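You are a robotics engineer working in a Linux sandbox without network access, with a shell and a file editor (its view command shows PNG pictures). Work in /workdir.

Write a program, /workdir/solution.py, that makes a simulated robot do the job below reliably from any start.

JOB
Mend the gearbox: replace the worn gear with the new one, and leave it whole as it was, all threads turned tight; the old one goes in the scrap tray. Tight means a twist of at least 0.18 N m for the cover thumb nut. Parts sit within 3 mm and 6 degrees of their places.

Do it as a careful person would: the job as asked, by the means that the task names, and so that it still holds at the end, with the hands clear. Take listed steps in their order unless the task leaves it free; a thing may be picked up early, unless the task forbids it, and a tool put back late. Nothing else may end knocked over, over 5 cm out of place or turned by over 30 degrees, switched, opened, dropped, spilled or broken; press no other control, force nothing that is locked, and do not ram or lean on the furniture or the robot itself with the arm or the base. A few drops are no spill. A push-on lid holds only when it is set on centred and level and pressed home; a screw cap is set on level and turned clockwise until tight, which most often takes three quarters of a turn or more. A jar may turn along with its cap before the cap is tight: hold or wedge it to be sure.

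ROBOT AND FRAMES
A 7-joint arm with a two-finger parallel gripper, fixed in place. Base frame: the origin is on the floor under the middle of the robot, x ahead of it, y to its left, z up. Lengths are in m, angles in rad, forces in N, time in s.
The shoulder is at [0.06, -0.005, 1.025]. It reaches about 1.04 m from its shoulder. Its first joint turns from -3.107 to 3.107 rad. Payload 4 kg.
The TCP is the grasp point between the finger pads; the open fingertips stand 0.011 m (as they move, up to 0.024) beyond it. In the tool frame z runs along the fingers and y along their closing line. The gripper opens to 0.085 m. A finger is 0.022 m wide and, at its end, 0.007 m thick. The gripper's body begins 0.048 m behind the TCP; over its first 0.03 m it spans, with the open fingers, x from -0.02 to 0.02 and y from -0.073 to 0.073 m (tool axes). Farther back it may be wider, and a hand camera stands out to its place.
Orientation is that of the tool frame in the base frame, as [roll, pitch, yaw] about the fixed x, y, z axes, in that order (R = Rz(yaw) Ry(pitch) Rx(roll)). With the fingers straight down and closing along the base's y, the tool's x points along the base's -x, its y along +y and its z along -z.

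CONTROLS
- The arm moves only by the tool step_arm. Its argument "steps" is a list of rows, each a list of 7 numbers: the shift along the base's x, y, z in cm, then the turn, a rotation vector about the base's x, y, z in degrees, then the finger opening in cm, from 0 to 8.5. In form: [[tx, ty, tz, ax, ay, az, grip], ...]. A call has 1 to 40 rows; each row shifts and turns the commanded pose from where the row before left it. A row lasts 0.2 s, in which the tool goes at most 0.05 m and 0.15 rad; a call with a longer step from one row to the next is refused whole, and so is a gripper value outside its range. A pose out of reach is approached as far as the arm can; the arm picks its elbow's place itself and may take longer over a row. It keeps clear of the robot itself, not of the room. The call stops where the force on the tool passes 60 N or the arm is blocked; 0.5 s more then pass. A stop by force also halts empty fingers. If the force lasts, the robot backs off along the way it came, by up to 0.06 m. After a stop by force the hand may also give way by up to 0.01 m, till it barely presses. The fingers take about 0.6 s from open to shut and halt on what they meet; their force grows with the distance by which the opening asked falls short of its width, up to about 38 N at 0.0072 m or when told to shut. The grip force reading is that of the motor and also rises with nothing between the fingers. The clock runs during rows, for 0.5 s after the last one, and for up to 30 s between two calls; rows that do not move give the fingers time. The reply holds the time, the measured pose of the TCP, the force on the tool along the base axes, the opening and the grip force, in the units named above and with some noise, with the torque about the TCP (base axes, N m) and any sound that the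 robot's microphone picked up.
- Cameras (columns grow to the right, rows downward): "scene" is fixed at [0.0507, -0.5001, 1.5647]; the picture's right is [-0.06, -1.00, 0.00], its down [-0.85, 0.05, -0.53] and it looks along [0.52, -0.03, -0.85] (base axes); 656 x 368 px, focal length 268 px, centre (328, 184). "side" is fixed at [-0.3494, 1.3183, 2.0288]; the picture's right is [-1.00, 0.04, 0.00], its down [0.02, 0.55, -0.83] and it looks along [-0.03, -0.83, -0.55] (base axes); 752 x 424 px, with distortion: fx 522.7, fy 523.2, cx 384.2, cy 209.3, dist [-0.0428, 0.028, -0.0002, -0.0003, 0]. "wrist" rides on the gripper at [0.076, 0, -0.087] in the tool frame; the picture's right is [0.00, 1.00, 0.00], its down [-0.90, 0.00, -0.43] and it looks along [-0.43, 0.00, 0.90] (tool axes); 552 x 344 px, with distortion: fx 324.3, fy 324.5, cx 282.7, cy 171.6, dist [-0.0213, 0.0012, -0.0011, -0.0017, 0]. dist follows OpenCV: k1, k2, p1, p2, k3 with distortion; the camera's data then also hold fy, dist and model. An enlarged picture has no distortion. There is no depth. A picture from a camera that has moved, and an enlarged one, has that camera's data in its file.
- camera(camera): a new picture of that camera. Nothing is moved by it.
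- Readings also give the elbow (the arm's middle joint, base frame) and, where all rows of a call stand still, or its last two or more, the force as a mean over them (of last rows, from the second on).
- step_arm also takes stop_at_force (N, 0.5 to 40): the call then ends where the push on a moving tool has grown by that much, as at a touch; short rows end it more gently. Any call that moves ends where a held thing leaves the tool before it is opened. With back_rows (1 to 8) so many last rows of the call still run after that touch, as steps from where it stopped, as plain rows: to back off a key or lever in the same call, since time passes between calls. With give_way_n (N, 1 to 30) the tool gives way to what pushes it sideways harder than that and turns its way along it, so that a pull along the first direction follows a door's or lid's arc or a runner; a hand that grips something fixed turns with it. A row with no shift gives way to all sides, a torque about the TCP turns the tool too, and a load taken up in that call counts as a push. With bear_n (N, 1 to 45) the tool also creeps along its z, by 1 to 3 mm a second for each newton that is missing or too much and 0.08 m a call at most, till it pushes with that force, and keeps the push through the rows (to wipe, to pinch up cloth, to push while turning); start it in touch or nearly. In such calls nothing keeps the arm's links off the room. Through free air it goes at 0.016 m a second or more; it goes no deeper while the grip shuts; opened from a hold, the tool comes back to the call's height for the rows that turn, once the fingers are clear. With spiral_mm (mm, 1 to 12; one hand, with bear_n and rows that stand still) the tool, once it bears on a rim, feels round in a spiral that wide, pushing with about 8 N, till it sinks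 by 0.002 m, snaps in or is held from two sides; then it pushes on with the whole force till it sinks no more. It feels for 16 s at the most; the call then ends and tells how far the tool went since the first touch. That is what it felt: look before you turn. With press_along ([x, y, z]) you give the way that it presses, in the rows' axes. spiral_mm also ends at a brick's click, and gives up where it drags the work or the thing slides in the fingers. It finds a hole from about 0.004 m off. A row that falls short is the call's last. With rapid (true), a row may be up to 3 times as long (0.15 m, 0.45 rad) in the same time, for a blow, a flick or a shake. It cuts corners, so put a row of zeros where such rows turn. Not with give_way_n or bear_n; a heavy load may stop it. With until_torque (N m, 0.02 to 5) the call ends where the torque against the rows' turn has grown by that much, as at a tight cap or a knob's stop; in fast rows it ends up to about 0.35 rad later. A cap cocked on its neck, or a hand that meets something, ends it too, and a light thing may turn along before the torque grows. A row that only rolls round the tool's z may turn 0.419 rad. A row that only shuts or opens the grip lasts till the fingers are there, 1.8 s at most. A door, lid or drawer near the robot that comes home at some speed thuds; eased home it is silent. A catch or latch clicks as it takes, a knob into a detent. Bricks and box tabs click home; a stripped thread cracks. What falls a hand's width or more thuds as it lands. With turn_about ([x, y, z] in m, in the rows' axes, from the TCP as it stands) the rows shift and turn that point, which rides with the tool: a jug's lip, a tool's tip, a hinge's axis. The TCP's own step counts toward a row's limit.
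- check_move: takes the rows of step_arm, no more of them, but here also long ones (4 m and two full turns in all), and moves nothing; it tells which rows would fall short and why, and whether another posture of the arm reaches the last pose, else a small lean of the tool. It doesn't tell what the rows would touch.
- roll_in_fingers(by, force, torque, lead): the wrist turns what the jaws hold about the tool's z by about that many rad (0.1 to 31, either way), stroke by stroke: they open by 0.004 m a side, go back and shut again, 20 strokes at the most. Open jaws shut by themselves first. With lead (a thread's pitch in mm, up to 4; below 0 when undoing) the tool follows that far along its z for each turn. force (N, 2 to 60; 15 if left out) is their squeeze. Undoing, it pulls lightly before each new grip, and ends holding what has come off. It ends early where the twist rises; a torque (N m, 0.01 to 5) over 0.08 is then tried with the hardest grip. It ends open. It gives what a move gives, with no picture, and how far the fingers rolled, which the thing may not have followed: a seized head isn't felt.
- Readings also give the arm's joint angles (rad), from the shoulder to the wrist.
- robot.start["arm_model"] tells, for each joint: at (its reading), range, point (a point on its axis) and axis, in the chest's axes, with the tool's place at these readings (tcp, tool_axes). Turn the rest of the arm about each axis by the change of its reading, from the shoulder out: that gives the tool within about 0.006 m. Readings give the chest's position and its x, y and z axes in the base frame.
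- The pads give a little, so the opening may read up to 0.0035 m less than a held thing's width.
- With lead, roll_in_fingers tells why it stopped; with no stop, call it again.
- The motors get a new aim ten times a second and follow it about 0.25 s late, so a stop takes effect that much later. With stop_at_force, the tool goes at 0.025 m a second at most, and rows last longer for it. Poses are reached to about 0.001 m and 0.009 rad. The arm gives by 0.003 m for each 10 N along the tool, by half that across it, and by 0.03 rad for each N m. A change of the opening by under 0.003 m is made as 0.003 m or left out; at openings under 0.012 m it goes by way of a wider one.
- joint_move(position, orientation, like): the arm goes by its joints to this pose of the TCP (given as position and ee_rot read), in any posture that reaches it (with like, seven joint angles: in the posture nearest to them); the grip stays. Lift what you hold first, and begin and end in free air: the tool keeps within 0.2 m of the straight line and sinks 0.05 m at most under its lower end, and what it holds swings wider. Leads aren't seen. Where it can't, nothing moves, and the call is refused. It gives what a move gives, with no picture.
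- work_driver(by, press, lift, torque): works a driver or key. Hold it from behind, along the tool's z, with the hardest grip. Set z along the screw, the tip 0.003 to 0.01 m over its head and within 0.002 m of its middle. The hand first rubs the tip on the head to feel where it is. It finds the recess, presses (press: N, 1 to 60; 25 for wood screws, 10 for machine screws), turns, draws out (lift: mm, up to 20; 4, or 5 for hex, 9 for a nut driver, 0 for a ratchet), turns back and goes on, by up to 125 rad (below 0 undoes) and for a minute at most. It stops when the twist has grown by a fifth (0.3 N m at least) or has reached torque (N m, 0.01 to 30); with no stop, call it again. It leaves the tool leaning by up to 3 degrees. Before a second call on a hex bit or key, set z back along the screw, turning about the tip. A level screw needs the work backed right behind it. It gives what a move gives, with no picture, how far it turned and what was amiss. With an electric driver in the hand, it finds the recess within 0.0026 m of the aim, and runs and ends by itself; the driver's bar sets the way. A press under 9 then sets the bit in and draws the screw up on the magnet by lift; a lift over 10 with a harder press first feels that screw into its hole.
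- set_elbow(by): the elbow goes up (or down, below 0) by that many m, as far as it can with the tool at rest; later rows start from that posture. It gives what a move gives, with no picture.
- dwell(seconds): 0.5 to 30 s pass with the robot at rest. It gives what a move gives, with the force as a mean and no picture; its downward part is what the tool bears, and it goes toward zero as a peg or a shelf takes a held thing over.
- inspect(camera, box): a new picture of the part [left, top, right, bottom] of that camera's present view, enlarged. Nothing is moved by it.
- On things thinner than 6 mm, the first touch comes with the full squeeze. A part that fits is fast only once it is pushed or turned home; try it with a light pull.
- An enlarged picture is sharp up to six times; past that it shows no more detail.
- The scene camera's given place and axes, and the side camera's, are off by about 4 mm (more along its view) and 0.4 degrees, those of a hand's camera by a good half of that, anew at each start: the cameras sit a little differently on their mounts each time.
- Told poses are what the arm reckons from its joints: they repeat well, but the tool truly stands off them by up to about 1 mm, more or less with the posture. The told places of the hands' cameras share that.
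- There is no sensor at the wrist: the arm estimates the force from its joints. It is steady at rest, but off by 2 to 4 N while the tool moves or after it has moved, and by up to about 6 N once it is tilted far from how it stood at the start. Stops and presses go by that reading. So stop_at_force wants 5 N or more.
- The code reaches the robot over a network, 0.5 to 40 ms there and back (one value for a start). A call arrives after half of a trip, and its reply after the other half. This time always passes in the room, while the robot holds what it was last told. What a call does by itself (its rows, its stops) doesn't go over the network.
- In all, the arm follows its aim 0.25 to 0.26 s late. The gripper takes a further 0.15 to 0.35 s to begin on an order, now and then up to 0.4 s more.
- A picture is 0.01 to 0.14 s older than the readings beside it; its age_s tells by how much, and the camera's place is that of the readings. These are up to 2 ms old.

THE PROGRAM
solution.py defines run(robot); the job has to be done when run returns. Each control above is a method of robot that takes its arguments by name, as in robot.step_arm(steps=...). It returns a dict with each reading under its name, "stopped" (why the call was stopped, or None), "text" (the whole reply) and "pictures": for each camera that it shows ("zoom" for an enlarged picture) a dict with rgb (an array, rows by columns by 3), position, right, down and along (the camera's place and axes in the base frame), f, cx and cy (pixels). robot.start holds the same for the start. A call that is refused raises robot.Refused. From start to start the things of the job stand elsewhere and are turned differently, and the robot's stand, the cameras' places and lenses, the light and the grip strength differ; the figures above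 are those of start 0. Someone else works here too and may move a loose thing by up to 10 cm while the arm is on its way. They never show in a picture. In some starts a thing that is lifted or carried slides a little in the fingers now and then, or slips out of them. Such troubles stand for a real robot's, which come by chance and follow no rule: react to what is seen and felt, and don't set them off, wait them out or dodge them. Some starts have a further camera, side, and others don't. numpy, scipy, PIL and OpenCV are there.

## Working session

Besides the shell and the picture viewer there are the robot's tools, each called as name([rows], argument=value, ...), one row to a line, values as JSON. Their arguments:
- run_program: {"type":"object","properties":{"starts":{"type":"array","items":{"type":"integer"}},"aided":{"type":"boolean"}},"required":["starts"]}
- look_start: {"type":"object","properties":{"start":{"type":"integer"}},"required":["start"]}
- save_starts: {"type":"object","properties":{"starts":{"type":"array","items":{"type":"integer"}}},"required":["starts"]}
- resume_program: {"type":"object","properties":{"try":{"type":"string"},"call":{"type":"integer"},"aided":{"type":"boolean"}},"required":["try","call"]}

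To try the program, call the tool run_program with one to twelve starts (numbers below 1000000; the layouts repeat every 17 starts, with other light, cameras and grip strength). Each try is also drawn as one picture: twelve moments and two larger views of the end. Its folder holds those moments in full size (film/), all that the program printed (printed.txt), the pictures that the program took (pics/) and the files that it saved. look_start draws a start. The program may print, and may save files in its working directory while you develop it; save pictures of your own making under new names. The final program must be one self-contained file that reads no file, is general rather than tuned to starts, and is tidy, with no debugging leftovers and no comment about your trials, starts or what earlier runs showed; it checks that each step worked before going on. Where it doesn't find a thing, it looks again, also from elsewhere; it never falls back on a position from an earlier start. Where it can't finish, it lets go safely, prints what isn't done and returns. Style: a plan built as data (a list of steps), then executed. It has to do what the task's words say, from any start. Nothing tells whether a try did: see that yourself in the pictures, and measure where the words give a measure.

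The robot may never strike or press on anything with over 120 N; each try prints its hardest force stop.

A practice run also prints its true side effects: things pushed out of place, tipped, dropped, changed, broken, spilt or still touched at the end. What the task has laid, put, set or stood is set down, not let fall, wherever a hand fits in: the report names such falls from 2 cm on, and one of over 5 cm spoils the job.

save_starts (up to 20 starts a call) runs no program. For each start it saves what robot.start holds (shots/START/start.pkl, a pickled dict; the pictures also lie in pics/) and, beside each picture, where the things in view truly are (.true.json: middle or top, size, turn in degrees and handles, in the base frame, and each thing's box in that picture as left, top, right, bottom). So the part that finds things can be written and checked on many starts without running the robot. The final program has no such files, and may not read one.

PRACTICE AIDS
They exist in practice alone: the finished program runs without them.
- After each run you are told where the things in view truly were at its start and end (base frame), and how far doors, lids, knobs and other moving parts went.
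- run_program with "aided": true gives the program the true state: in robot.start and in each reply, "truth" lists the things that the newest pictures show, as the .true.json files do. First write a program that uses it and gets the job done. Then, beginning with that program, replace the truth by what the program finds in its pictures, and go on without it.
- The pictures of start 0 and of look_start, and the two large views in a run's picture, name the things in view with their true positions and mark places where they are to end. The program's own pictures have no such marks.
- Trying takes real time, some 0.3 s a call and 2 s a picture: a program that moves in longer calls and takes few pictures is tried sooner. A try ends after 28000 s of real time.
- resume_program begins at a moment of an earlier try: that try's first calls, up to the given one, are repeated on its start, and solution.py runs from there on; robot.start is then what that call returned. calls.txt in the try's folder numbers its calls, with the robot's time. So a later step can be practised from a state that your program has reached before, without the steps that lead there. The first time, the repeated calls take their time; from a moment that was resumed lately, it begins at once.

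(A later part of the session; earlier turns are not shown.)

```bash
cd /workdir; cat src/f_world.py
```

```text
# ---------------------------------------------------------------- what stands where

FOUND = 0.45                                # the match from which a thing counts as seen
CELL, EXTENT = 5.0, 560.0                   # of the map of the table


class World:
    """The things' poses and the bare parts of the table, as the cameras show them."""

    def __init__(self, robot, arm):
        self.robot, self.arm = robot, arm
        self.things = make_things()
        self.churn, self.pinion, self.crank = (self.things[name] for name in ('churn', 'pinion', 'crank'))
        self.held, self.in_hand = None, None
        self.lenses = robot.start['pictures']
        self.mount = inv(arm.tool) @ camera_of(self.lenses['wrist'])
        self.mount_error = np.eye(4)
        self.crank_turn = 0.0
        self.map_middle, self.top, self.bare, self.blocked = None, None, None, None
        self.kept_for = {}
        self.churn.pose = np.eye(4)
        for part in self.things.values():
            if part.holds and part.name != 'new gear':
                part.pose = self.home(part)

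    # -- bookkeeping

    @property
    def table(self):
        return self.churn.pose[2, 3]

    def standing(self, *but):
        return [thing for thing in self.things.values()
                if thing.pose is not None and thing is not self.held and thing not in but]

    def bodies(self, *but):
        """The (shape, pose) of every known thing but these."""
        bodies = [(thing.shape, thing.pose) for thing in self.standing(*but)]
        if self.held and self.held not in but:
            bodies.append((self.held.shape, self.arm.tool @ self.in_hand))
        return bodies

    def home(self, part):
        return self.churn.pose @ upright(part.seat, self.crank_turn if part in (self.pinion, self.crank) else 0)

    def seat_of(self, part):
        """A part's home, but in line with the pinion if it goes on that."""
        seat = self.home(part)
        if part.seat[:2] == PINION_PIN and part is not self.pinion:
            seat[:2, 3] = apply(self.pinion.pose, (part.seat[2] + part.mouth - self.pinion.seat[2]) * UP)[:2]
        if part is self.crank:
            seat = seat @ spin(wrap(yaw_of(self.pinion.pose) - yaw_of(seat), 90))
        return seat

    def over_churn(self, point, margin=10.0):
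        point = apply(inv(self.churn.pose), point)
        return norm(point[:2]) < LID_RADIUS + margin and point[2] > LID_HEIGHT

    def on_churn(self, thing):
        return thing is self.churn or self.over_churn(apply(thing.pose, thing.middle))

    def in_tray(self, point):
        trays = [tray for tray in self.standing(self.churn) if not tray.holds]
        return any(abs(apply(inv(tray.pose), point)[:2]).max() < 62 for tray in trays)

    def on_pin(self, part):
        off = inv(self.home(part)) @ part.pose
        return norm(off[:2, 3]) < 4.5 and -5 < off[2, 3] < part.tip + 2 and tilt_of(off) < 6 + part.slop

    def seated(self, part):
        return part.pose is not None and self.on_pin(part) and part.pose[2, 3] - self.home(part)[2, 3] < 3

    def landmarks(self):
        """The churn and those parts on it that cannot shift."""
        fixed = [self.things[name] for name in ('cover', 'left nut', 'front nut')]
        return [self.churn] + [part for part in fixed if part is not self.held and self.seated(part)]

    def move_churn(self, motion):
        for thing in [thing for thing in self.standing() if self.on_churn(thing)]:
            thing.pose = motion @ thing.pose

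    def square_up(self, gear, tray):
        """Of a gear's like turns, take the one in line with its tray and nearest to the churn's."""
        yaw = yaw_of(self.churn.pose)
        if tray.pose is not None:
            yaw += wrap(yaw_of(tray.pose) - yaw, tray.period)
        gear.pose = gear.pose @ spin(gear.period * round(wrap(yaw - yaw_of(gear.pose)) / gear.period))

    # -- pictures

    def look(self, points=None, camera='wrist'):
        """A view from where the hand is, enlarged on the points if any are given."""
        whole = View(self.lenses[camera], self.arm.tool @ self.mount @ self.mount_error)
        size, corner = whole.size, np.zeros(2)
        if points is not None:
            pixels = np.clip(whole.project(points), 0, whole.size)
            size = whole.size * np.clip(((np.ptp(pixels, axis=0) + 16) * 1.15 / whole.size).max(), 0.17, 1)
            corner = np.clip((pixels.min(0) + pixels.max(0) - size) / 2, 0, whole.size - size)
        reply = self.robot.inspect(camera=camera, box=[int(edge) for edge in (*corner, *(corner + size))])
        picture = reply['pictures']['zoom']
        if camera != 'wrist':
            return View(picture, camera_of(picture))
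        hand = [(fingers(round(self.arm.opening)), self.arm.tool)]
        return View(picture, camera_of(picture) @ self.mount_error, hand)

    def look_at(self, thing, place, margin=5.0):
        corners = apply(place, thing.corners)
        return self.look(np.vstack([corners + margin * heading(angle) for angle in (0, 120, 240)]))

    # -- following known things

    def fit_churn(self, views, scope=3.0):
        """Follow the churn where it has slid a little. True if it was seen."""
        marks = self.landmarks()
        motion, match = fit(views, [(thing.shape, thing.pose) for thing in marks], self.churn.pose,
                            (scope, scope, 0, 0, 0, 0), (scope, scope, 0.1, 0.01, 0.01, 0.5), self.bodies(*marks), 1.5)
        if match > FOUND:
            self.move_churn(motion)
        return match > FOUND

    def fit_thing(self, views, thing, guess, scope=5.0, rise=0.0, turn=12.0, tilt=0.5):
        """The pose near a guess in which a thing fits the views, and the match."""
        if abs(guess[2, 2]) > 0.95:
            turn = min(turn, (30 if thing is self.pinion else thing.period) / 2)
        frame = pose(apply(guess, thing.holds[0].centre if thing.holds else thing.middle))
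        motion, match = fit(views, [(thing.shape, guess)], frame, (scope, scope, rise, 0, 0, turn),
                            (scope, scope, max(rise, 0.5), tilt, tilt, max(turn, 0.01)), self.bodies(thing),
                            max(1.0, scope / 6, thing.radius / 50))
        return motion @ guess, match

    def fit_on_pin(self, views, part, yaw):
        """The pose in which a part on its pin fits the views, down in its seat or else caught higher up."""
        seat, found = upright(self.home(part)[:3, 3], yaw), []
        for height in np.arange(0, part.tip + 2, 4):
            for sag in SAGS if part is self.crank else [np.eye(4)]:
                place, match = self.fit_thing(views, part, shift(z=height) @ seat @ sag, scope=2, rise=bool(height),
                                              turn=18, tilt=part.slop / 3)
                found.append((match - 0.06 * bool(height), place, match))
            if max(found, key=first)[0] > 0.72:
                break
        return max(found, key=first)[1:]

    def see(self, thing, scope=8.0):
        """Look closely at a thing where it should be, and note its pose. True if it is there."""
        views = [self.look_at(thing, thing.pose, scope)]
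        if thing.holds and self.on_pin(thing):
            place, match = self.fit_on_pin(views, thing, yaw_of(thing.pose))
        else:
            place, match = self.fit_thing(views, thing, thing.pose, scope)
        if match > FOUND:
            thing.pose = place
        return match > FOUND

    def see_held(self):
        """Note how the held part sits in the fingers, which it may have slid in. True if it was seen."""
        part, tool = self.held, self.arm.tool
        views = [self.look_at(part, tool @ self.in_hand)]
        body, frame = [(part.shape, tool @ self.in_hand)], tool @ shift(z=fingertip(self.arm.opening) - 6)
        roll = 2 if part.period else 0.01
        motion, match = fit(views, body, frame, (1, 0, 0, 0, 0, 0), (0.7, 0.3, 0.3, 0.3, 0.7, roll))
        for enough, gain, slide, drop, pivot in (1, 0.04, 1, 7, 12), (FOUND + 0.15, 0.1, 9, 9, 50):
            if match < enough:
                moved, better = fit(views, body, frame, (slide, 0, drop, 0, pivot, 0),
                                    (0.3 * slide, 0.3, drop, 0.5, pivot, roll), step=1 + (slide > 1) / 2)
                if better > match + gain:
                    motion, match = moved, better
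        if match > FOUND:
            self.in_hand = inv(tool) @ motion @ tool @ self.in_hand
        return match > FOUND

    def see_pinion(self):
        """Note how the pinion leans and is turned on its pin."""
        guess = upright(self.home(self.pinion)[:3, 3], yaw_of(self.pinion.pose))
        motion, match = fit([self.look_at(self.pinion, guess)], [(self.pinion.shape, guess)], guess,
                            (0, 0, 0, 2.4, 2.4, 15), (0.4, 0.4, 0.5, 2, 2, 15), self.bodies(self.pinion), 0.7)
        if match > FOUND - 0.1:
            self.pinion.pose = motion @ guess

    # -- finding things

    def find_lid(self, view):
        """Where in a view the churn stands, or None."""
        lid, found = self.churn.shape[:1], []
        for middle in blue_discs(view):
            guess = pose(middle - LID_HEIGHT * UP)
            motion, match = fit([view], [(lid, guess)], pose(middle), (12, 12, 12, 0, 0, 0),
                                (30, 30, 30, 0.01, 0.01, 0.01), step=4)
            if 300 < norm(middle - self.arm.shoulder) < 1000 and len(edges(view, lid, motion @ guess)[0]) > 20:
                found.append((match, (motion @ guess)[:3, 3]))
        match, foot = max(found, key=first, default=(0, None))
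        return foot if match > 0.62 else None

    def find_churn(self, view):
        """Find the churn, with all that is on it, anywhere in a view. True if it was seen."""
        foot = self.find_lid(view)
        if foot is None:
            return False
        if self.bare is not None:
            foot[2] = self.table
        self.move_churn(pose(foot - self.churn.pose[:3, 3]))
        marks, results = self.landmarks(), []
        rise = 3 if self.bare is None else 0.1
        for turn in range(0, 360, 20):
            turned = about(foot, turn * UP)
            motion, match = fit([view], [(thing.shape, turned @ thing.pose) for thing in marks], pose(foot),
                                (2, 2, 0, 0, 0, 10), (3, 3, rise, 0.01, 0.01, 20), step=2)
            results.append((match, motion @ turned))
        self.move_churn(max(results, key=first)[1])
        return self.fit_churn([view])

    def calibrate(self, views, pads):
        """Find how the camera truly sits on the hand, from views of the churn all round and one of the finger pads."""
        faces, tool, marks = pad_faces(self.arm.opening), self.arm.tool, self.landmarks()
        pads.hand = ()
        told = [(view, view.camera) for view in (pads, *views)]

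        def mounted(x):
            for view, camera in told:
                view.camera = camera @ pose(x[:3], x[3:6])

        def slid(x):
            return self.churn.pose @ upright(x[6:9], x[9]) @ inv(self.churn.pose)

        def sightings(x):
            mounted(x)
            return [(pads, faces, tool, ())] + [(view, thing.shape, slid(x) @ thing.pose, self.bodies(thing))
                                                for view in views for thing in marks]

        motion, _ = fit([pads], [(faces, tool)], tool, (6, 6, 6, 0, 0, 0), (3, 3, 3, 0.01, 0.01, 0.01))
        start = np.r_[(inv(pads.camera) @ inv(motion) @ pads.camera)[:3, 3], np.zeros(7)]
        mounted(start)
        self.move_churn(fit(views, [(thing.shape, thing.pose) for thing in marks], self.churn.pose,
                            (7, 7, 7, 0, 0, 0), (7, 7, 7, 0.01, 0.01, 2), self.bodies(*marks), 1.5)[0])
        x, match = refine(sightings, start, (3, 3, 3, 0.25, 0.25, 0.25, 3, 3, 3, 1))
        if match < FOUND:
            raise Trouble('the gearbox does not look as it should')
        mounted(x)
        self.mount_error = self.mount_error @ pose(x[:3], x[3:6])
        self.move_churn(slid(x))

    def find_crank(self, views):
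        """Note which way the crank points."""
        guesses = [self.churn.pose @ upright(self.crank.seat, turn) @ SAGS[0] for turn in range(0, 360, 20)]
        place, match = max((self.fit_thing(views, self.crank, guess, scope=2, turn=10, tilt=3) for guess in guesses),
                           key=second)
        if match < FOUND:
            raise Trouble('the crank is not to be seen')
        self.crank_turn = yaw_of(inv(self.churn.pose) @ place)
        self.crank.pose, self.pinion.pose = place, self.home(self.pinion)

    def floors(self, view, pixel, thing):
        """The spots, on the table or on the churn, over which a pixel may show a thing."""
        eye, ray = view.camera[:3, 3], view.rays(np.array([pixel], float))[0]
        covered = self.things['cover'] in self.landmarks()
        for height in 1, LID_HEIGHT, 122, COVER_HEIGHT if covered else 134:
            spot = eye + ray * (self.table + height + thing.middle[2] - eye[2]) / min(ray[2], -0.05)
            if height > 1:
                possible = thing.holds and self.over_churn(spot, 0)
            else:
                behind = view.hidden(spot[None], [(self.churn.shape[:2], self.churn.pose)])[0]
                possible = not behind and self.top[self.cell_of(spot)]
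            if possible:
                yield spot - thing.middle[2] * UP

    def shows(self, view, thing, place):
        """Whether a view would show most of a thing in a pose."""
        points = apply(place, thing.skin[::1 + len(thing.skin) // 100])
        points = points[points[:, 2] >= np.median(points[:, 2])]
        return np.mean(view.shows(view.project(points)) & ~view.hidden(points, self.bodies(thing), 0)) > 0.65

    def suspects(self, view, thing):
        """Spots where a view shows something that may be the thing, likeliest first."""
        size = 2 * thing.radius * view.f / (view.camera[2, 3] - self.table)
        scores, spots = promise(view, thing, self.bodies(thing), size), []
        for _ in range(40):
            pixel = cv2.minMaxLoc(scores)[3]
            cv2.circle(scores, pixel, round(0.6 * size), 0, -1)
            spots += self.floors(view, pixel, thing)
        return spots[:10 if thing.holds else 3]

    def search(self, view, thing):
        """Search a view for a thing, and look closely at what may be it. True if it was found."""
        step, spots = max(2.0, thing.radius / 18), self.suspects(view, thing)
        others = [other for other in self.standing(thing, self.churn) if bool(other.holds) == bool(thing.holds)]
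        for rests in [UPRIGHT], thing.rests:
            turns, found = [turn for rest in rests for turn in thing.turns(rest)], []
            guesses = [sweep(view, thing, turns, spot, 0.6 * thing.radius, step) for spot in spots if turns]
            if thing.holds and UPRIGHT in rests:
                guesses += [shift(z=height) @ self.home(thing) for height in (0, thing.mouth)]
            for guess in guesses:
                apart = [norm(apply(other.pose, other.middle) - apply(guess, thing.middle))
                         > 0.5 * min(other.radius, thing.radius, 20) for other in others]
                if all(apart) and self.shows(view, thing, guess):
                    place, match = self.fit_thing([view], thing, guess, scope=step, turn=4, tilt=2)
                    found.append((match * (0.6 + 0.4 * likeness(view, thing, place)), place))
            for score, place in sorted(found, key=first, reverse=True)[:2]:
                if score > 0.3 and self.identify(thing, place):
                    return True
        return False

    def identify(self, thing, place):
        """Look closely at what lies near a pose. True if it is the thing, whose pose is then noted."""
        view, found = self.look_at(thing, place, 10), []
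        spot = np.r_[apply(place, thing.middle)[:2], apply(place, thing.corners)[:, 2].min()]
        rise = 4 * self.over_churn(spot + 5 * UP)
        if not rise:
            spot[2] = self.table + TRAY_FLOOR * self.in_tray(spot) * bool(thing.holds)
        for guess in place, *(sweep(view, thing, thing.turns(rest), spot, 7, 1.4) for rest in (UPRIGHT, *thing.rests)):
            place, match = self.fit_thing([view], thing, guess, scope=2, rise=rise, turn=6, tilt=4)
            match -= 0.02 * max(abs(apply(place, thing.corners)[:, 2].min() - spot[2]) - 4 - 2 * rise, 0)
            found.append(((match - 0.3) * len(edges(view, thing.shape, place)[0]) ** 0.5, match, place))
        _, match, place = max(found, key=first)
        if thing.holds and rise and tilt_of(place) < 20 and norm((place - self.home(thing))[:2, 3]) < 12:
            pinned, nearly = self.fit_on_pin([view], thing, yaw_of(place))
            if nearly > match - 0.08:
                place, match = pinned, nearly
        twins = [likeness(view, other, place) for other in self.things.values() if other.shape is thing.shape]
        if match < FOUND + 0.05 or likeness(view, thing, place) < max(0.15, *twins) or not self.shows(view, thing, place):
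            return False
        thing.pose = levelled(thing, place)
        return True

    # -- the map of the table

    def cell_of(self, point):
        return tuple(np.round((point - self.map_middle + EXTENT)[:2].clip(0, 2 * EXTENT) / CELL).astype(int).tolist())

    def avoid(self, point, radius):
        """Take the table around a point for no longer bare."""
        cv2.circle(self.bare, self.cell_of(point)[::-1], round(radius / CELL), 0, -1)

    def map_table(self, views):
        """Note where around the churn the table is bare, and where behind it something else may stand."""
        across = np.arange(-EXTENT, EXTENT + 1, CELL)
        offsets = grid(across, across, [0.0])
        cells, square_shape = offsets + self.churn.pose[:3, 3], (len(across), len(across))
        hues, clear, covered = [], [], np.zeros(len(cells), bool)
        for view in views:
            pixels = view.project(cells)
            shown = view.shows(pixels)
            shown[shown] = ~view.hidden(cells[shown], (), 2)
            behind = shown.copy()
            behind[shown] = view.hidden(cells[shown], self.bodies(), 2)
            covered |= behind
            clear.append(shown & ~behind)
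            hues.append(hue_of(view.tones(pixels.reshape(*square_shape, 2))).reshape(-1, 2))
        hues, clear = np.array(hues), np.array(clear)
        wood = np.median(hues[clear & (np.linalg.norm(offsets, axis=1) < 170)], axis=0)
        wooden = (hues @ wood > 0.45 * wood @ wood) & (np.linalg.norm(hues - wood, axis=2) < 0.4)
        bare = ((clear & wooden).any(0) | (covered & ~clear.any(0))).reshape(square_shape).astype(np.uint8)
        self.bare = cv2.morphologyEx(cv2.morphologyEx(bare, cv2.MORPH_OPEN, None), cv2.MORPH_CLOSE, None, iterations=2)
        self.map_middle = self.churn.pose[:3, 3]
        far = offsets @ heading(bearing(self.map_middle - self.arm.shoulder)) > LID_RADIUS + 20
        self.blocked = far.reshape(square_shape) & (self.bare == 0)
        self.top = cv2.fillConvexPoly(np.zeros_like(bare), cv2.convexHull(cv2.findNonZero(self.bare)), 1) & ~self.blocked


def levelled(thing, place):
    """A pose, stood upright if it nearly is."""
    if tilt_of(place) > 4:
        return place
    return about(apply(place, thing.middle), -lean_of(place @ FLIP)) @ place
```

```bash
cd /workdir; cat src/g_plan.py; cat dev/hooks.py dev/replay.py dev/harvest.py dev/t_see.py dev/t_show.py dev/dims.py
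```

```text
# ---------------------------------------------------------------- choosing grips and places

SPARE = 14                                  # how much wider than a part the fingers come down
RELIEF_CELL = 2.0


@dataclass(frozen=True)
class Grip:
    tool: np.ndarray                        # in the part's frame
    width: float

    @property
    def opening(self):
        return min(self.width + SPARE, 85)


@dataclass(frozen=True)
class Places:
    """Poses to which a part may be brought, with a cost for each."""
    poses: np.ndarray
    costs: np.ndarray
    kind: str                               # 'seat', 'scrap tray', 'table' or 'on its side'


@lru_cache(None)
def hand_points(opening):
    """Points over the fingers, and points over the rest of the hand."""
    def points(boxes, step):
        for low, high in boxes:
            inside = grid(*(np.linspace(a, b, math.ceil((b - a) / step) + 1) for a, b in zip(low, high)))
            yield inside[(np.isclose(inside, low) | np.isclose(inside, high)).any(1)]

    boxes = hand_boxes(opening)
    return np.vstack([*points(boxes[[0, 1, 3, 4]], 5.6)]), np.vstack([*points(boxes[[2, 5, 6, 7, 8]], 19)])


class Planner:
    """Chooses how to take a part and where to put it, for a hand that comes from above."""

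    def __init__(self, world, part):
        self.world, self.arm, self.part = world, world.arm, part
        size = (round(2 * EXTENT / RELIEF_CELL) + 1,) * 2
        heights = cv2.resize(300 * world.blocked.astype(np.float32), size, interpolation=cv2.INTER_NEAREST)
        self.add(heights, world.standing(part))
        bare = cv2.resize(world.bare, size, interpolation=cv2.INTER_NEAREST) & (self.grown(heights, 4) < 1)
        for other, place in world.kept_for.items():
            if other is not part and world.seated(other):
                cv2.fillConvexPoly(bare, cv2.convexHull(np.c_[self.cells(apply(place, other.corners))[::-1]]), 0)
        self.room = RELIEF_CELL * cv2.distanceTransform(bare, cv2.DIST_L2, 5)
        self.relief_without = {margin: self.grown(heights, margin) for margin in (2, 6, 12, 24)}
        self.add(heights, [part] if part is not world.held else [])
        self.relief = {margin: self.grown(heights, margin) for margin in (2, 6, 12, 24)}

    # -- the relief: how high things stand over each cell of the table

    def cells(self, points):
        index = np.round((points[..., :2] - self.world.map_middle[:2] + EXTENT) / RELIEF_CELL)
        index = index.clip(0, 2 * EXTENT / RELIEF_CELL).astype(int)
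        return index[..., 0], index[..., 1]

    def add(self, heights, things):
        for thing in things:
            points = apply(thing.pose, thing.skin)
            np.maximum.at(heights, self.cells(points), points[:, 2] - self.world.table)

    @staticmethod
    def grown(heights, margin):
        return cv2.dilate(heights, cv2.getStructuringElement(cv2.MORPH_ELLIPSE, (margin + 1,) * 2))

    def crowding(self, tools, opening, relief):
        """For tool poses, a cost for how close the hand comes to other things; infinite if it may touch them."""
        costs = np.zeros(len(tools))
        for points, near, wide, gap in zip(hand_points(round(opening)), (2, 12), (6, 24), (1, 5)):
            points = points @ tools[:, :3, :3].transpose(0, 2, 1) + tools[:, None, :3, 3]
            cells, heights = self.cells(points), points[..., 2] - self.world.table - gap
            costs += np.where((heights < relief[near][cells]).any(1), np.inf, 8 * (heights < relief[wide][cells]).any(1))
        return costs

    def strain(self, tools, on_pin):
        """For tool poses, a cost for how awkward they are; infinite if the arm or the part's pin forbids them."""
        twist, bend, span = self.arm.posture(tools)
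        lean = angle_between(-tools[..., :3, 2], UP)
        short = self.arm.shortfall(shift(z=self.part.tip if on_pin else 10) @ tools)
        most = 61 if not on_pin else 20 if self.part.thread is None else 0.5
        possible = (abs(twist) <= TWIST) & (20 < bend) & (bend < 112) & (span > 330) & (lean <= most)
        return np.where(possible & (short <= (self.part.slop if on_pin else 1.5)),
                        0.6 * lean + 0.03 * abs(twist) + 3 * short, np.inf)

    # -- the options

    def grips(self):
        """The ways to take the part as it lies, each with its cost; cheapest first."""
        part, found = self.part, []
        up = part.pose[2, :3]
        for rank, hold in enumerate(part.holds):
            sides = (0, 180) if not hold.round else range(0, 360, 15) if abs(up[2]) > 0.95 else bearing(up) + np.r_[0, 180]
            options = grid(sides, np.arange(-180, 180, 7.5), (6, 3.5, 1))
            tools = np.array([pose(hold.centre) @ FLIP] * len(options))
            tools[:, :3, :3] = Rotation.from_euler('ZY', options[:, :2], degrees=True).as_matrix() @ FLIP[:3, :3]
            tools[:, :3, 3] += tools[:, :3, 2] * (options[:, 2:] - fingertip(hold.width))
            placed = part.pose @ tools
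            costs = 40 * rank + 4 * (6 - options[:, 2]) + self.strain(placed, self.world.on_pin(part))
            costs[abs(placed[:, 2, 1]) > 0.35] = np.inf
            open_ = np.isfinite(costs)
            costs[open_] += self.crowding(placed[open_], min(hold.width + SPARE, 85), self.relief)
            costs += 0.03 * abs(self.arm.posture(placed)[0] - self.arm.twist)
            found += [(cost, Grip(tool, hold.width)) for cost, tool in zip(costs, tools) if cost < np.inf]
        return sorted(found, key=first)

    def seats(self):
        period = self.part.period
        yaws = np.arange(0, 360, 15 if not period else max(period, 90))
        return Places(np.array([self.world.seat_of(self.part) @ spin(yaw) for yaw in yaws]),
                      25.0 * (yaws > 0) * (self.part.thread is None), 'seat')

    def scrap(self):
        floor = apply(self.world.things['scrap tray'].pose, TRAY_FLOOR * UP)
        rests = [rest for rest in (UPRIGHT, *self.part.rests) if rest != ON_SIDE]
        poses = [self.part.resting(spin(yaw) @ pose(turn=rest), floor) for rest in rests for yaw in range(0, 360, 15)]
        return Places(np.array(poses), np.zeros(len(poses)), 'scrap tray')

    def parking(self, turns, kind):
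        """Bare spots beside the churn where the part, in one of the turns, has room around it."""
        churn = self.world.churn.pose[:3, 3]
        spots = churn + grid(np.arange(-390, 391, 15), np.arange(-390, 391, 15), [0.0])
        outward = (spots - churn) @ heading(bearing(churn - self.arm.shoulder))
        remote = 0.12 * abs(np.linalg.norm(spots - churn, axis=1) - 170) + 0.08 * abs(outward)
        poses, costs, least = [], [], 6 if self.part.radius > 80 else 14
        for turn in turns:
            place = self.part.resting(turn, np.zeros(3))
            outline = apply(place, self.part.skin[::1 + len(self.part.skin) // 150])
            room = self.room[self.cells(spots[:, None] + outline)].min(1)
            cost = remote + 0.7 * np.maximum(36 - room, 0)
            for k in np.argsort(cost + 1000 * (room < least))[:min(60, (room >= least).sum())]:
                poses.append(pose(spots[k]) @ place)
                costs.append(cost[k])
        return Places(np.reshape(poses, (-1, 4, 4)), np.array(costs), kind)

    def destinations(self, goal):
        """The places at the goal, then those on the table from where the part can be taken in a better way."""
        if goal != 'table':
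            yield self.seats() if goal == 'seat' else self.scrap()
        if self.world.held or goal == 'table' or tilt_of(self.part.pose) > 4 or self.world.on_churn(self.part):
            yield self.parking([spin(yaw_of(self.world.churn.pose) + yaw) for yaw in range(0, 360, 30)], 'table')
        across = bearing(self.world.churn.pose[:3, 3] - self.arm.shoulder) + 90
        for rest in self.part.rests[:1]:
            lying = pose(turn=rest)
            yield self.parking([spin(across + yaw - bearing(lying[:3, 2])) @ lying for yaw in (0, 180)], 'on its side')

    # -- the choice

    def best_place(self, grip, places, twist):
        """The cheapest of the places for a grip, coming from a twist: its cost and pose."""
        tools = places.poses @ grip.tool
        twists = self.arm.posture(tools)[0]
        costs = places.costs + self.strain(tools, places.kind == 'seat') + 0.05 * abs(twists - twist)
        if places.kind == 'seat' and self.part.thread is not None:
            costs[twists < TWIST - 20] = np.inf
        best = np.argsort(costs)[:min(120, np.isfinite(costs).sum())]
        if not len(best):
            return np.inf, None
        costs = costs[best] + self.crowding(tools[best], grip.width + 8, self.relief_without)
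        return costs.min(), places.poses[best[costs.argmin()]]

    def grip_for(self, goal):
        """The grip with which the part gets to its goal, or else nearer to that."""
        grips = self.grips()
        for places in self.destinations(goal):
            options = []
            for cost, grip in grips:
                if options and (len(options) > 20 or cost > min(options, key=first)[0] - places.costs.min()):
                    break
                more = self.best_place(grip, places, self.arm.posture(self.part.pose @ grip.tool)[0])[0]
                if more < np.inf:
                    options.append((cost + more, grip))
            if options:
                return min(options, key=first)[1]
        raise Trouble('there is no way to take it')

    def keep_room(self):
        """Keep a spot on the table free for the part."""
        hold = self.part.holds[0]
        grip = Grip(pose(hold.centre) @ shift(z=fingertip(hold.width) - 6) @ FLIP, hold.width)
        cost, place = self.best_place(grip, next(self.destinations('table')), 0)
        if cost < np.inf:
            self.world.kept_for[self.part] = place

    def place_for(self, goal):
        """The pose to which the held part is brought next, and the kind of that place."""
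        grip = Grip(inv(self.world.in_hand), self.arm.opening)
        for places in self.destinations(goal):
            cost, place = self.best_place(grip, places, self.arm.twist)
            if cost < np.inf:
                return place, places.kind
        raise Trouble('there is no place to put it')




# ================= DEV HOOKS =================
import pickle as _pk, time as _time, traceback as _tb
np.set_printoptions(suppress=True, precision=1, linewidth=200)
_T = []
_S = {'clock': 0, 'n': 0, 'm': None, 'truth': None, 'pic': 0}
def _say(*a): _T.append(f"{_S['n']:4d} {_S['clock']:6.1f} " + ' '.join(str(x) for x in a))
def _loc(p): return apply(inv(_S['m'].world.churn.pose), p) if _S['m'] else p
def _desc(T):
    o = inv(_S['m'].world.churn.pose) @ T
    return f'{o[:3, 3]} yaw {yaw_of(o):.1f} tilt {tilt_of(o):.1f}'
class _Tap:
    def __init__(s, robot): s.robot, s.start, s.Refused, s.log = robot, robot.start, robot.Refused, []
    def __getattr__(s, name):
        def call(**kw):
            try: r = getattr(s.robot, name)(**kw)
            except s.Refused as e:
                _say('REFUSED', name, e, kw); s.log.append((name, kw, str(e))); raise
            _S['n'] += 1; _S['clock'] = r.get('clock', _S['clock'])
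            slim = dict(r); slim['pictures'] = {c: {k: v for k, v in p.items() if k != 'rgb'} for c, p in (r.get('pictures') or {}).items()}
            s.log.append((name, kw, slim))
            if 'truth' in r: _S['truth'] = r['truth']
            if name == 'step_arm':
                err = (np.array(r['position'])*1000 - _S['m'].arm.aim[:3, 3]) if _S['m'] else 0
                _say('   step', len(kw['steps']), {k: v for k, v in kw.items() if k != 'steps'} or '', _loc(np.array(r['position'])*1000), 'err', err, 'F', r['contact_force'], 'T', r['wrist_torque'][2], 'o', round(r['opening']*1000, 1), 'q7', round(math.degrees(r['joint angles'][-1])), (r['stopped'] or '')[:90], *[v for k, v in r.items() if 'sound' in k or 'hear' in k])
            return r
        return call
_NAMES = {'cap': 'cap', 'crank': 'red churn', 'collar': 'collar', 'cover': 'gear cover', 'pinion': 'pinion', 'green gear': 'green', 'worn gear': 'worn', 'new gear': 'new gear', 'left thumb nut': 'nut', 'front thumb nut': 'nut', 'churn': 'cream churn', 'scrap tray': 'scrap'}
def _vs(thing, T):
    t = _S['truth']
    if t is None or T is None or thing.name not in _NAMES: return ''
    t = t['things'] if isinstance(t, dict) else t
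    mid = apply(T, thing.middle)
    c = [(np.array(x.get('centre', x.get('top')))*1000, x) for x in t if _NAMES[thing.name] in x['name']]
    if not c: return ''
    p, x = min(c, key=lambda q: norm(q[0] - mid))
    return f"| est-true {(mid - p) @ _S['m'].world.churn.pose[:3, :3]} dyaw {wrap(yaw_of(T) - x['yaw'], thing.period or 1):.1f} true tilt {x.get('tilt')}"
def _wrap(cls, name, after=None, before=False):
    old = getattr(cls, name)
    def new(self, *a, **k):
        names = [x.name if isinstance(x, Thing) else x for x in a if isinstance(x, (Thing, str, int, float))]
        if before: _say(name, *names)
        t0 = _time.process_time()
        try: r = old(self, *a, **k)
        except Trouble as e:
            if before: _say(name, 'TROUBLE', e)
            raise
        if after: _say(' ', name, *names, after(self, r, *a), f'({_time.process_time() - t0:.1f}s)')
        return r
    setattr(cls, name, new)
_M = []
_fit = fit
def fit(*a, **k):
    r = _fit(*a, **k); _M.append(round(r[1], 2)); return r
def _ms():
    out = _M[-8:]; _M.clear(); return out
_wrap(World, 'see', lambda w, r, t, *a: f'{r} {_ms()} {_desc(t.pose)} {_vs(t, t.pose)}')
_wrap(World, 'identify', lambda w, r, t, p: f'{r} {_ms()} like {_L[-1]} {_desc(t.pose if r else p)} {_vs(t, t.pose if r else p)}')
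_L = []
_likeness = likeness
def likeness(*a):
    r = _likeness(*a); _L.append(round(r, 2)); return r
_wrap(World, 'search', lambda w, r, v, t: f'{r} {_ms()}')
_wrap(World, 'see_held', lambda w, r: f'{r} {_ms()} {w.held.name} in hand {w.in_hand[:3, 3]} lean {lean_of(inv(w.in_hand))} {_vs(w.held, w.arm.tool @ w.in_hand)}')
_wrap(World, 'see_pinion', lambda w, r: f'{_ms()} {_desc(w.pinion.pose)} {_vs(w.pinion, w.pinion.pose)}')
_wrap(World, 'fit_churn', lambda w, r, *a: f'{r} {_ms()} {w.churn.pose[:3, 3]} yaw {yaw_of(w.churn.pose):.2f} {_vs(w.churn, w.churn.pose)}')
_wrap(World, 'calibrate', lambda w, r, *a: f'{w.mount_error[:3, 3]} {turn_of(w.mount_error)*10}/10 {w.churn.pose[:3, 3]} {_vs(w.churn, w.churn.pose)}')
_wrap(World, 'find_crank', lambda w, r, *a: f'{max(_M)} {_ms() and ""} {_desc(w.crank.pose)}')
_wrap(Planner, 'grip_for', lambda p, r, *a: f'{r.tool[:3, 3]} lean {lean_of(r.tool)} width {r.width}')
_wrap(Planner, 'place_for', lambda p, r, *a: f'{r[1]} {_desc(r[0])}')
_wrap(Arm, 'lower', lambda a, r, *x: f'height {r:.1f}')
for _n in 'bring grasp lift unscrew screw_on insert turn_home press_cap release back_off find true_up check locate_churn'.split(): _wrap(Mechanic, _n, before=True)
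PLAN[:] = [(st[0], getattr(Mechanic, st[1].__name__) if st[1].__name__ != 'bring' else Mechanic.bring, *st[2:]) for st in PLAN]
_init = Mechanic.__init__
def _new_init(self, robot): _init(self, robot); _S['m'] = self
Mechanic.__init__ = _new_init
_run = run
def run(robot):
    tap = _Tap(robot)
    try: _run(tap)
    except Exception: print(_tb.format_exc()[-1500:])
    finally:
        open('trace.txt', 'w').write('\n'.join(_T) + '\n')
        start = dict(robot.start)
        _pk.dump((start, tap.log), open('log.pkl', 'wb'))
"""replay(run, upto, code): runs the code of that run against its logged replies, stops before call `upto`; gives (G, mechanic, nextview fn)"""
import sys, glob, pickle, types, os, io, contextlib
sys.path.insert(0, '/workdir/dev')
from lib import *
class Stop(BaseException): pass
def load_log(run):
    start, log = pickle.load(open(f'/workdir/runs/{run}/log.pkl', 'rb'))
    pics = iter(sorted(glob.glob(f'/workdir/runs/{run}/pics/*_zoom.png'), key=lambda p: int(os.path.basename(p).split('_')[0])))
    log = [l for l in log if not isinstance(l[2], str)]
    for name, kw, r in log:
        if name == 'inspect': r['pictures']['zoom']['file'] = next(pics)
    return start, log
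def with_rgb(r):
    r = dict(r)
    r['pictures'] = {c: dict(p, rgb=cv2.imread(p['file'])[..., ::-1].copy()) for c, p in r['pictures'].items()}
    return r
class Robot:
    class Refused(Exception): pass
    def __init__(s, run, upto): s.start, s.log = load_log(run); s.n, s.upto = 0, upto
    def __getattr__(s, name):
        def call(**kw):
            if s.n >= s.upto or s.n >= len(s.log): raise Stop()
            nm, _, r = s.log[s.n]; s.n += 1
            assert nm == name, (s.n, nm, name)
            return with_rgb(r)
        return call
def replay(run, upto):
    m = types.ModuleType('sol'); sys.modules['sol'] = m; G = m.__dict__
    src = open(f'/workdir/runs/{run.split("_")[0]}_solution.py').read()
    exec(compile(src, 'sol', 'exec'), G)
    rb = Robot(run, upto); os.chdir('/tmp')
    try:
        with contextlib.redirect_stdout(io.StringIO()): G['run'](rb)
    except Stop: pass
    os.chdir('/workdir'); rb.upto = 10**9
    return G, G['_S']['m'], rb
"""harvest(run): replays a run and records (kind, thing name, view picture, camera, hand, guess pose, bodies, result pose, truth, churn pose, tool) for see / see_held / see_pinion calls"""
import sys; sys.path.insert(0,'/workdir/dev')
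from replay import *
import replay as R
def harvest(run):
    m = types.ModuleType('sol'); sys.modules['sol'] = m; G = m.__dict__
    exec(compile(open(f'/workdir/runs/{run.split("_")[0]}_solution.py').read(), 'sol', 'exec'), G)
    rb = Robot(run, 10**9); out = []; W = G['World']
    def wrap(kind):
        old = getattr(W, kind)
        def new(w, *a):
            thing = a[0] if kind == 'see' else w.held if kind == 'see_held' else w.pinion
            key = [k for k, t in w.things.items() if t is thing][0]
            rec = dict(run=run, kind=kind, name=key, n=rb.n, poses={k: t.pose for k, t in w.things.items()}, held=[k for k, t in w.things.items() if t is w.held], in_hand=w.in_hand,
                       tool=w.arm.tool, opening=w.arm.opening, mount_error=w.mount_error, crank_turn=w.crank_turn, args=a[1:])
            r = old(w, *a)
            rec.update(reply=rb.log[rec['n']][2], ok=r, result=w.arm.tool @ w.in_hand if kind == 'see_held' else thing.pose)
            out.append(rec); return r
        setattr(W, kind, new)
    for k in 'see', 'see_held', 'see_pinion': wrap(k)
    os.chdir('/tmp')
    try:
        with contextlib.redirect_stdout(io.StringIO()): G['run'](rb)
    except Stop: pass
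    os.chdir('/workdir')
    print(run, rb.n, len(rb.log), len(out))
    pickle.dump((rb.start, out), open(f'/workdir/runs/{run}/cases.pkl', 'wb'))
def cases(G, run):
    """yields (rec, world) with the current code G, ready for world.see(...) etc."""
    start, out = pickle.load(open(f'/workdir/runs/{run}/cases.pkl', 'rb'))
    for rec in out:
        class Rb:
            def inspect(s, **k): return with_rgb(rec['reply'])
        rb = Rb(); rb.start = start
        arm = G['Arm'](rb); w = G['World'](rb, arm)
        def reset():
            arm.tool, arm.opening, w.mount_error, w.crank_turn, w.in_hand = rec['tool'], rec['opening'], rec['mount_error'], rec['crank_turn'], rec['in_hand']
            for k, p in rec['poses'].items(): w.things[k].pose = p
            w.held = w.things[rec['held'][0]] if rec['held'] else None
        reset(); w.reset = reset
        yield rec, w
NAMES = {'cap': 'cap', 'crank': 'red churn', 'collar': 'collar', 'cover': 'gear cover', 'pinion': 'pinion', 'green gear': 'green', 'worn gear': 'worn', 'new gear': 'new gear', 'left nut': 'nut', 'front nut': 'nut', 'churn': 'cream churn', 'scrap tray': 'scrap tray'}
def truth(rec, name, near):
    c = [x for x in rec['reply'].get('truth', []) if NAMES[name] in x['name'] and 'centre' in x]
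    return min(c, key=lambda x: np.linalg.norm(np.array(x['centre'])*1000 - near)) if c else None
if __name__ == '__main__':
    for run in sys.argv[1:]: harvest(run)
import sys; sys.path.insert(0,'/workdir/dev')
from harvest import *
G=load_src('a_head','b_solids','c_things','d_vision','e_arm','f_world'); globals().update({k:v for k,v in G.items() if k not in('run','replay')})
G=G['fit'].__globals__
runs=[os.path.basename(r) for r in sorted(glob.glob('runs/'+sys.argv[1]))]; want=sys.argv[2:]
M=[]; f0=G['fit']
def f1(*a,**k):
    r=f0(*a,**k); M.append(round(r[1],2)); return r
G['fit']=f1
rows=[]
for run in runs:
    for rec,w in cases(G,run):
        if want and not any(x in rec['name']+rec['kind'] for x in want): continue
        t=w.things[rec['name']]; M.clear(); t0=time.time()
        ok=w.see(t,*rec['args']) if rec['kind']=='see' else getattr(w,rec['kind'])()
        P=w.arm.tool@w.in_hand if rec['kind']=='see_held' else t.pose
        tr=truth(rec,rec['name'],apply(P,t.middle))
        e=(apply(P,t.middle)-np.array(tr['centre'])*1000)@w.churn.pose[:3,:3] if tr else None
        rows.append((rec['name'],rec['kind'],f"{run} {rec['n']:3d} {ok} {M} z {P[2,3]-w.table:.1f} err {e} dyaw {wrap(yaw_of(P)-tr['yaw'],t.period or 1) if tr else 0:.1f} tilt {tilt_of(P):.1f}/{tr and tr['tilt']} {time.time()-t0:.1f}s"))
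for r in sorted(rows): print(*r)
"""t_show.py out cols run:n ... : overlays the recorded guess (or with R the current code's result)"""
import sys; sys.path.insert(0,'/workdir/dev')
from harvest import *
G=load_src('a_head','b_solids','c_things','d_vision','e_arm','f_world'); globals().update({k:v for k,v in G.items() if k not in('run','replay')})
def show(rec,w,redo,k=1.0):
    t=w.things[rec['name']]; v=w.look(); P=w.arm.tool@w.in_hand if rec['kind']=='see_held' else t.pose
    if redo:
        ok=w.see(t,*rec['args']) if rec['kind']=='see' else getattr(w,rec['kind'])(); P=w.arm.tool@w.in_hand if rec['kind']=='see_held' else t.pose
    im=overlay(G,v,[(t.shape,P,w.bodies(t))],k)
    cv2.putText(im,f"{rec['run'][4:]} {rec['n']} {rec['name']}",(3,14),0,.5,(0,255,255),1); return im
def sheet(ims,cols,out='/tmp/a.png'):
    ims=[cv2.resize(i,ims[0].shape[1::-1]) for i in ims]
    while len(ims)%cols: ims.append(ims[0]*0)
    cv2.imwrite(out,np.vstack([np.hstack(ims[i:i+cols]) for i in range(0,len(ims),cols)]))
"""coordinate descent of model dimensions on harvested cases"""
import sys; sys.path.insert(0,'/workdir/dev')
from harvest import *
G=load_src('a_head','b_solids','c_things','d_vision','e_arm','f_world'); globals().update({k:v for k,v in G.items() if k not in('run','replay')})
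def collect(runs, names, start):
    out=[]
    for run in runs:
        for rec,w in cases(G,run):
            if rec['name'] not in names: continue
            t=w.things[rec['name']]; v=w.look(); tr=truth(rec,rec['name'],apply(rec['result'],t.middle))
            g=start(rec,w,t,tr)
            if g is None: continue
            out.append([v,g,w.bodies(t),rec])
    return out
def score(items, shape, update=False, spread=(3,3,.3,.3,.3,1)):
    tot=[]
    for it in items:
        v,g,others,rec=it
        fr=pose(g[:3,3])
        mo=lambda x: fr@pose(x[:3],x[3:])@inv(fr)
        x,m=refine(lambda x:[(v,shape,mo(x)@g,others)],np.zeros(6),spread,(2,1.5,1.5))
        if update: it[1]=mo(x*[1,1,0,0,0,1])@g
        tot.append(m)
    return np.mean(tot)
def descend(items, make, P, steps=(0.6,0.3,0.15), **k):
    for step in steps:
        score(items,make(**P),True,**k); best=score(items,make(**P),**k)
        for key in P:
            for sg in 1,-1:
                moved=False
                while True:
                    Q=dict(P); Q[key]=P[key]+sg*step
                    s=score(items,make(**Q),**k)
                    if s>best+0.0007: best,P,moved=s,Q,True
                    else: break
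                if moved: break
        print(round(best,3),{k:round(v,2) for k,v in P.items()},flush=True)
    return P
```

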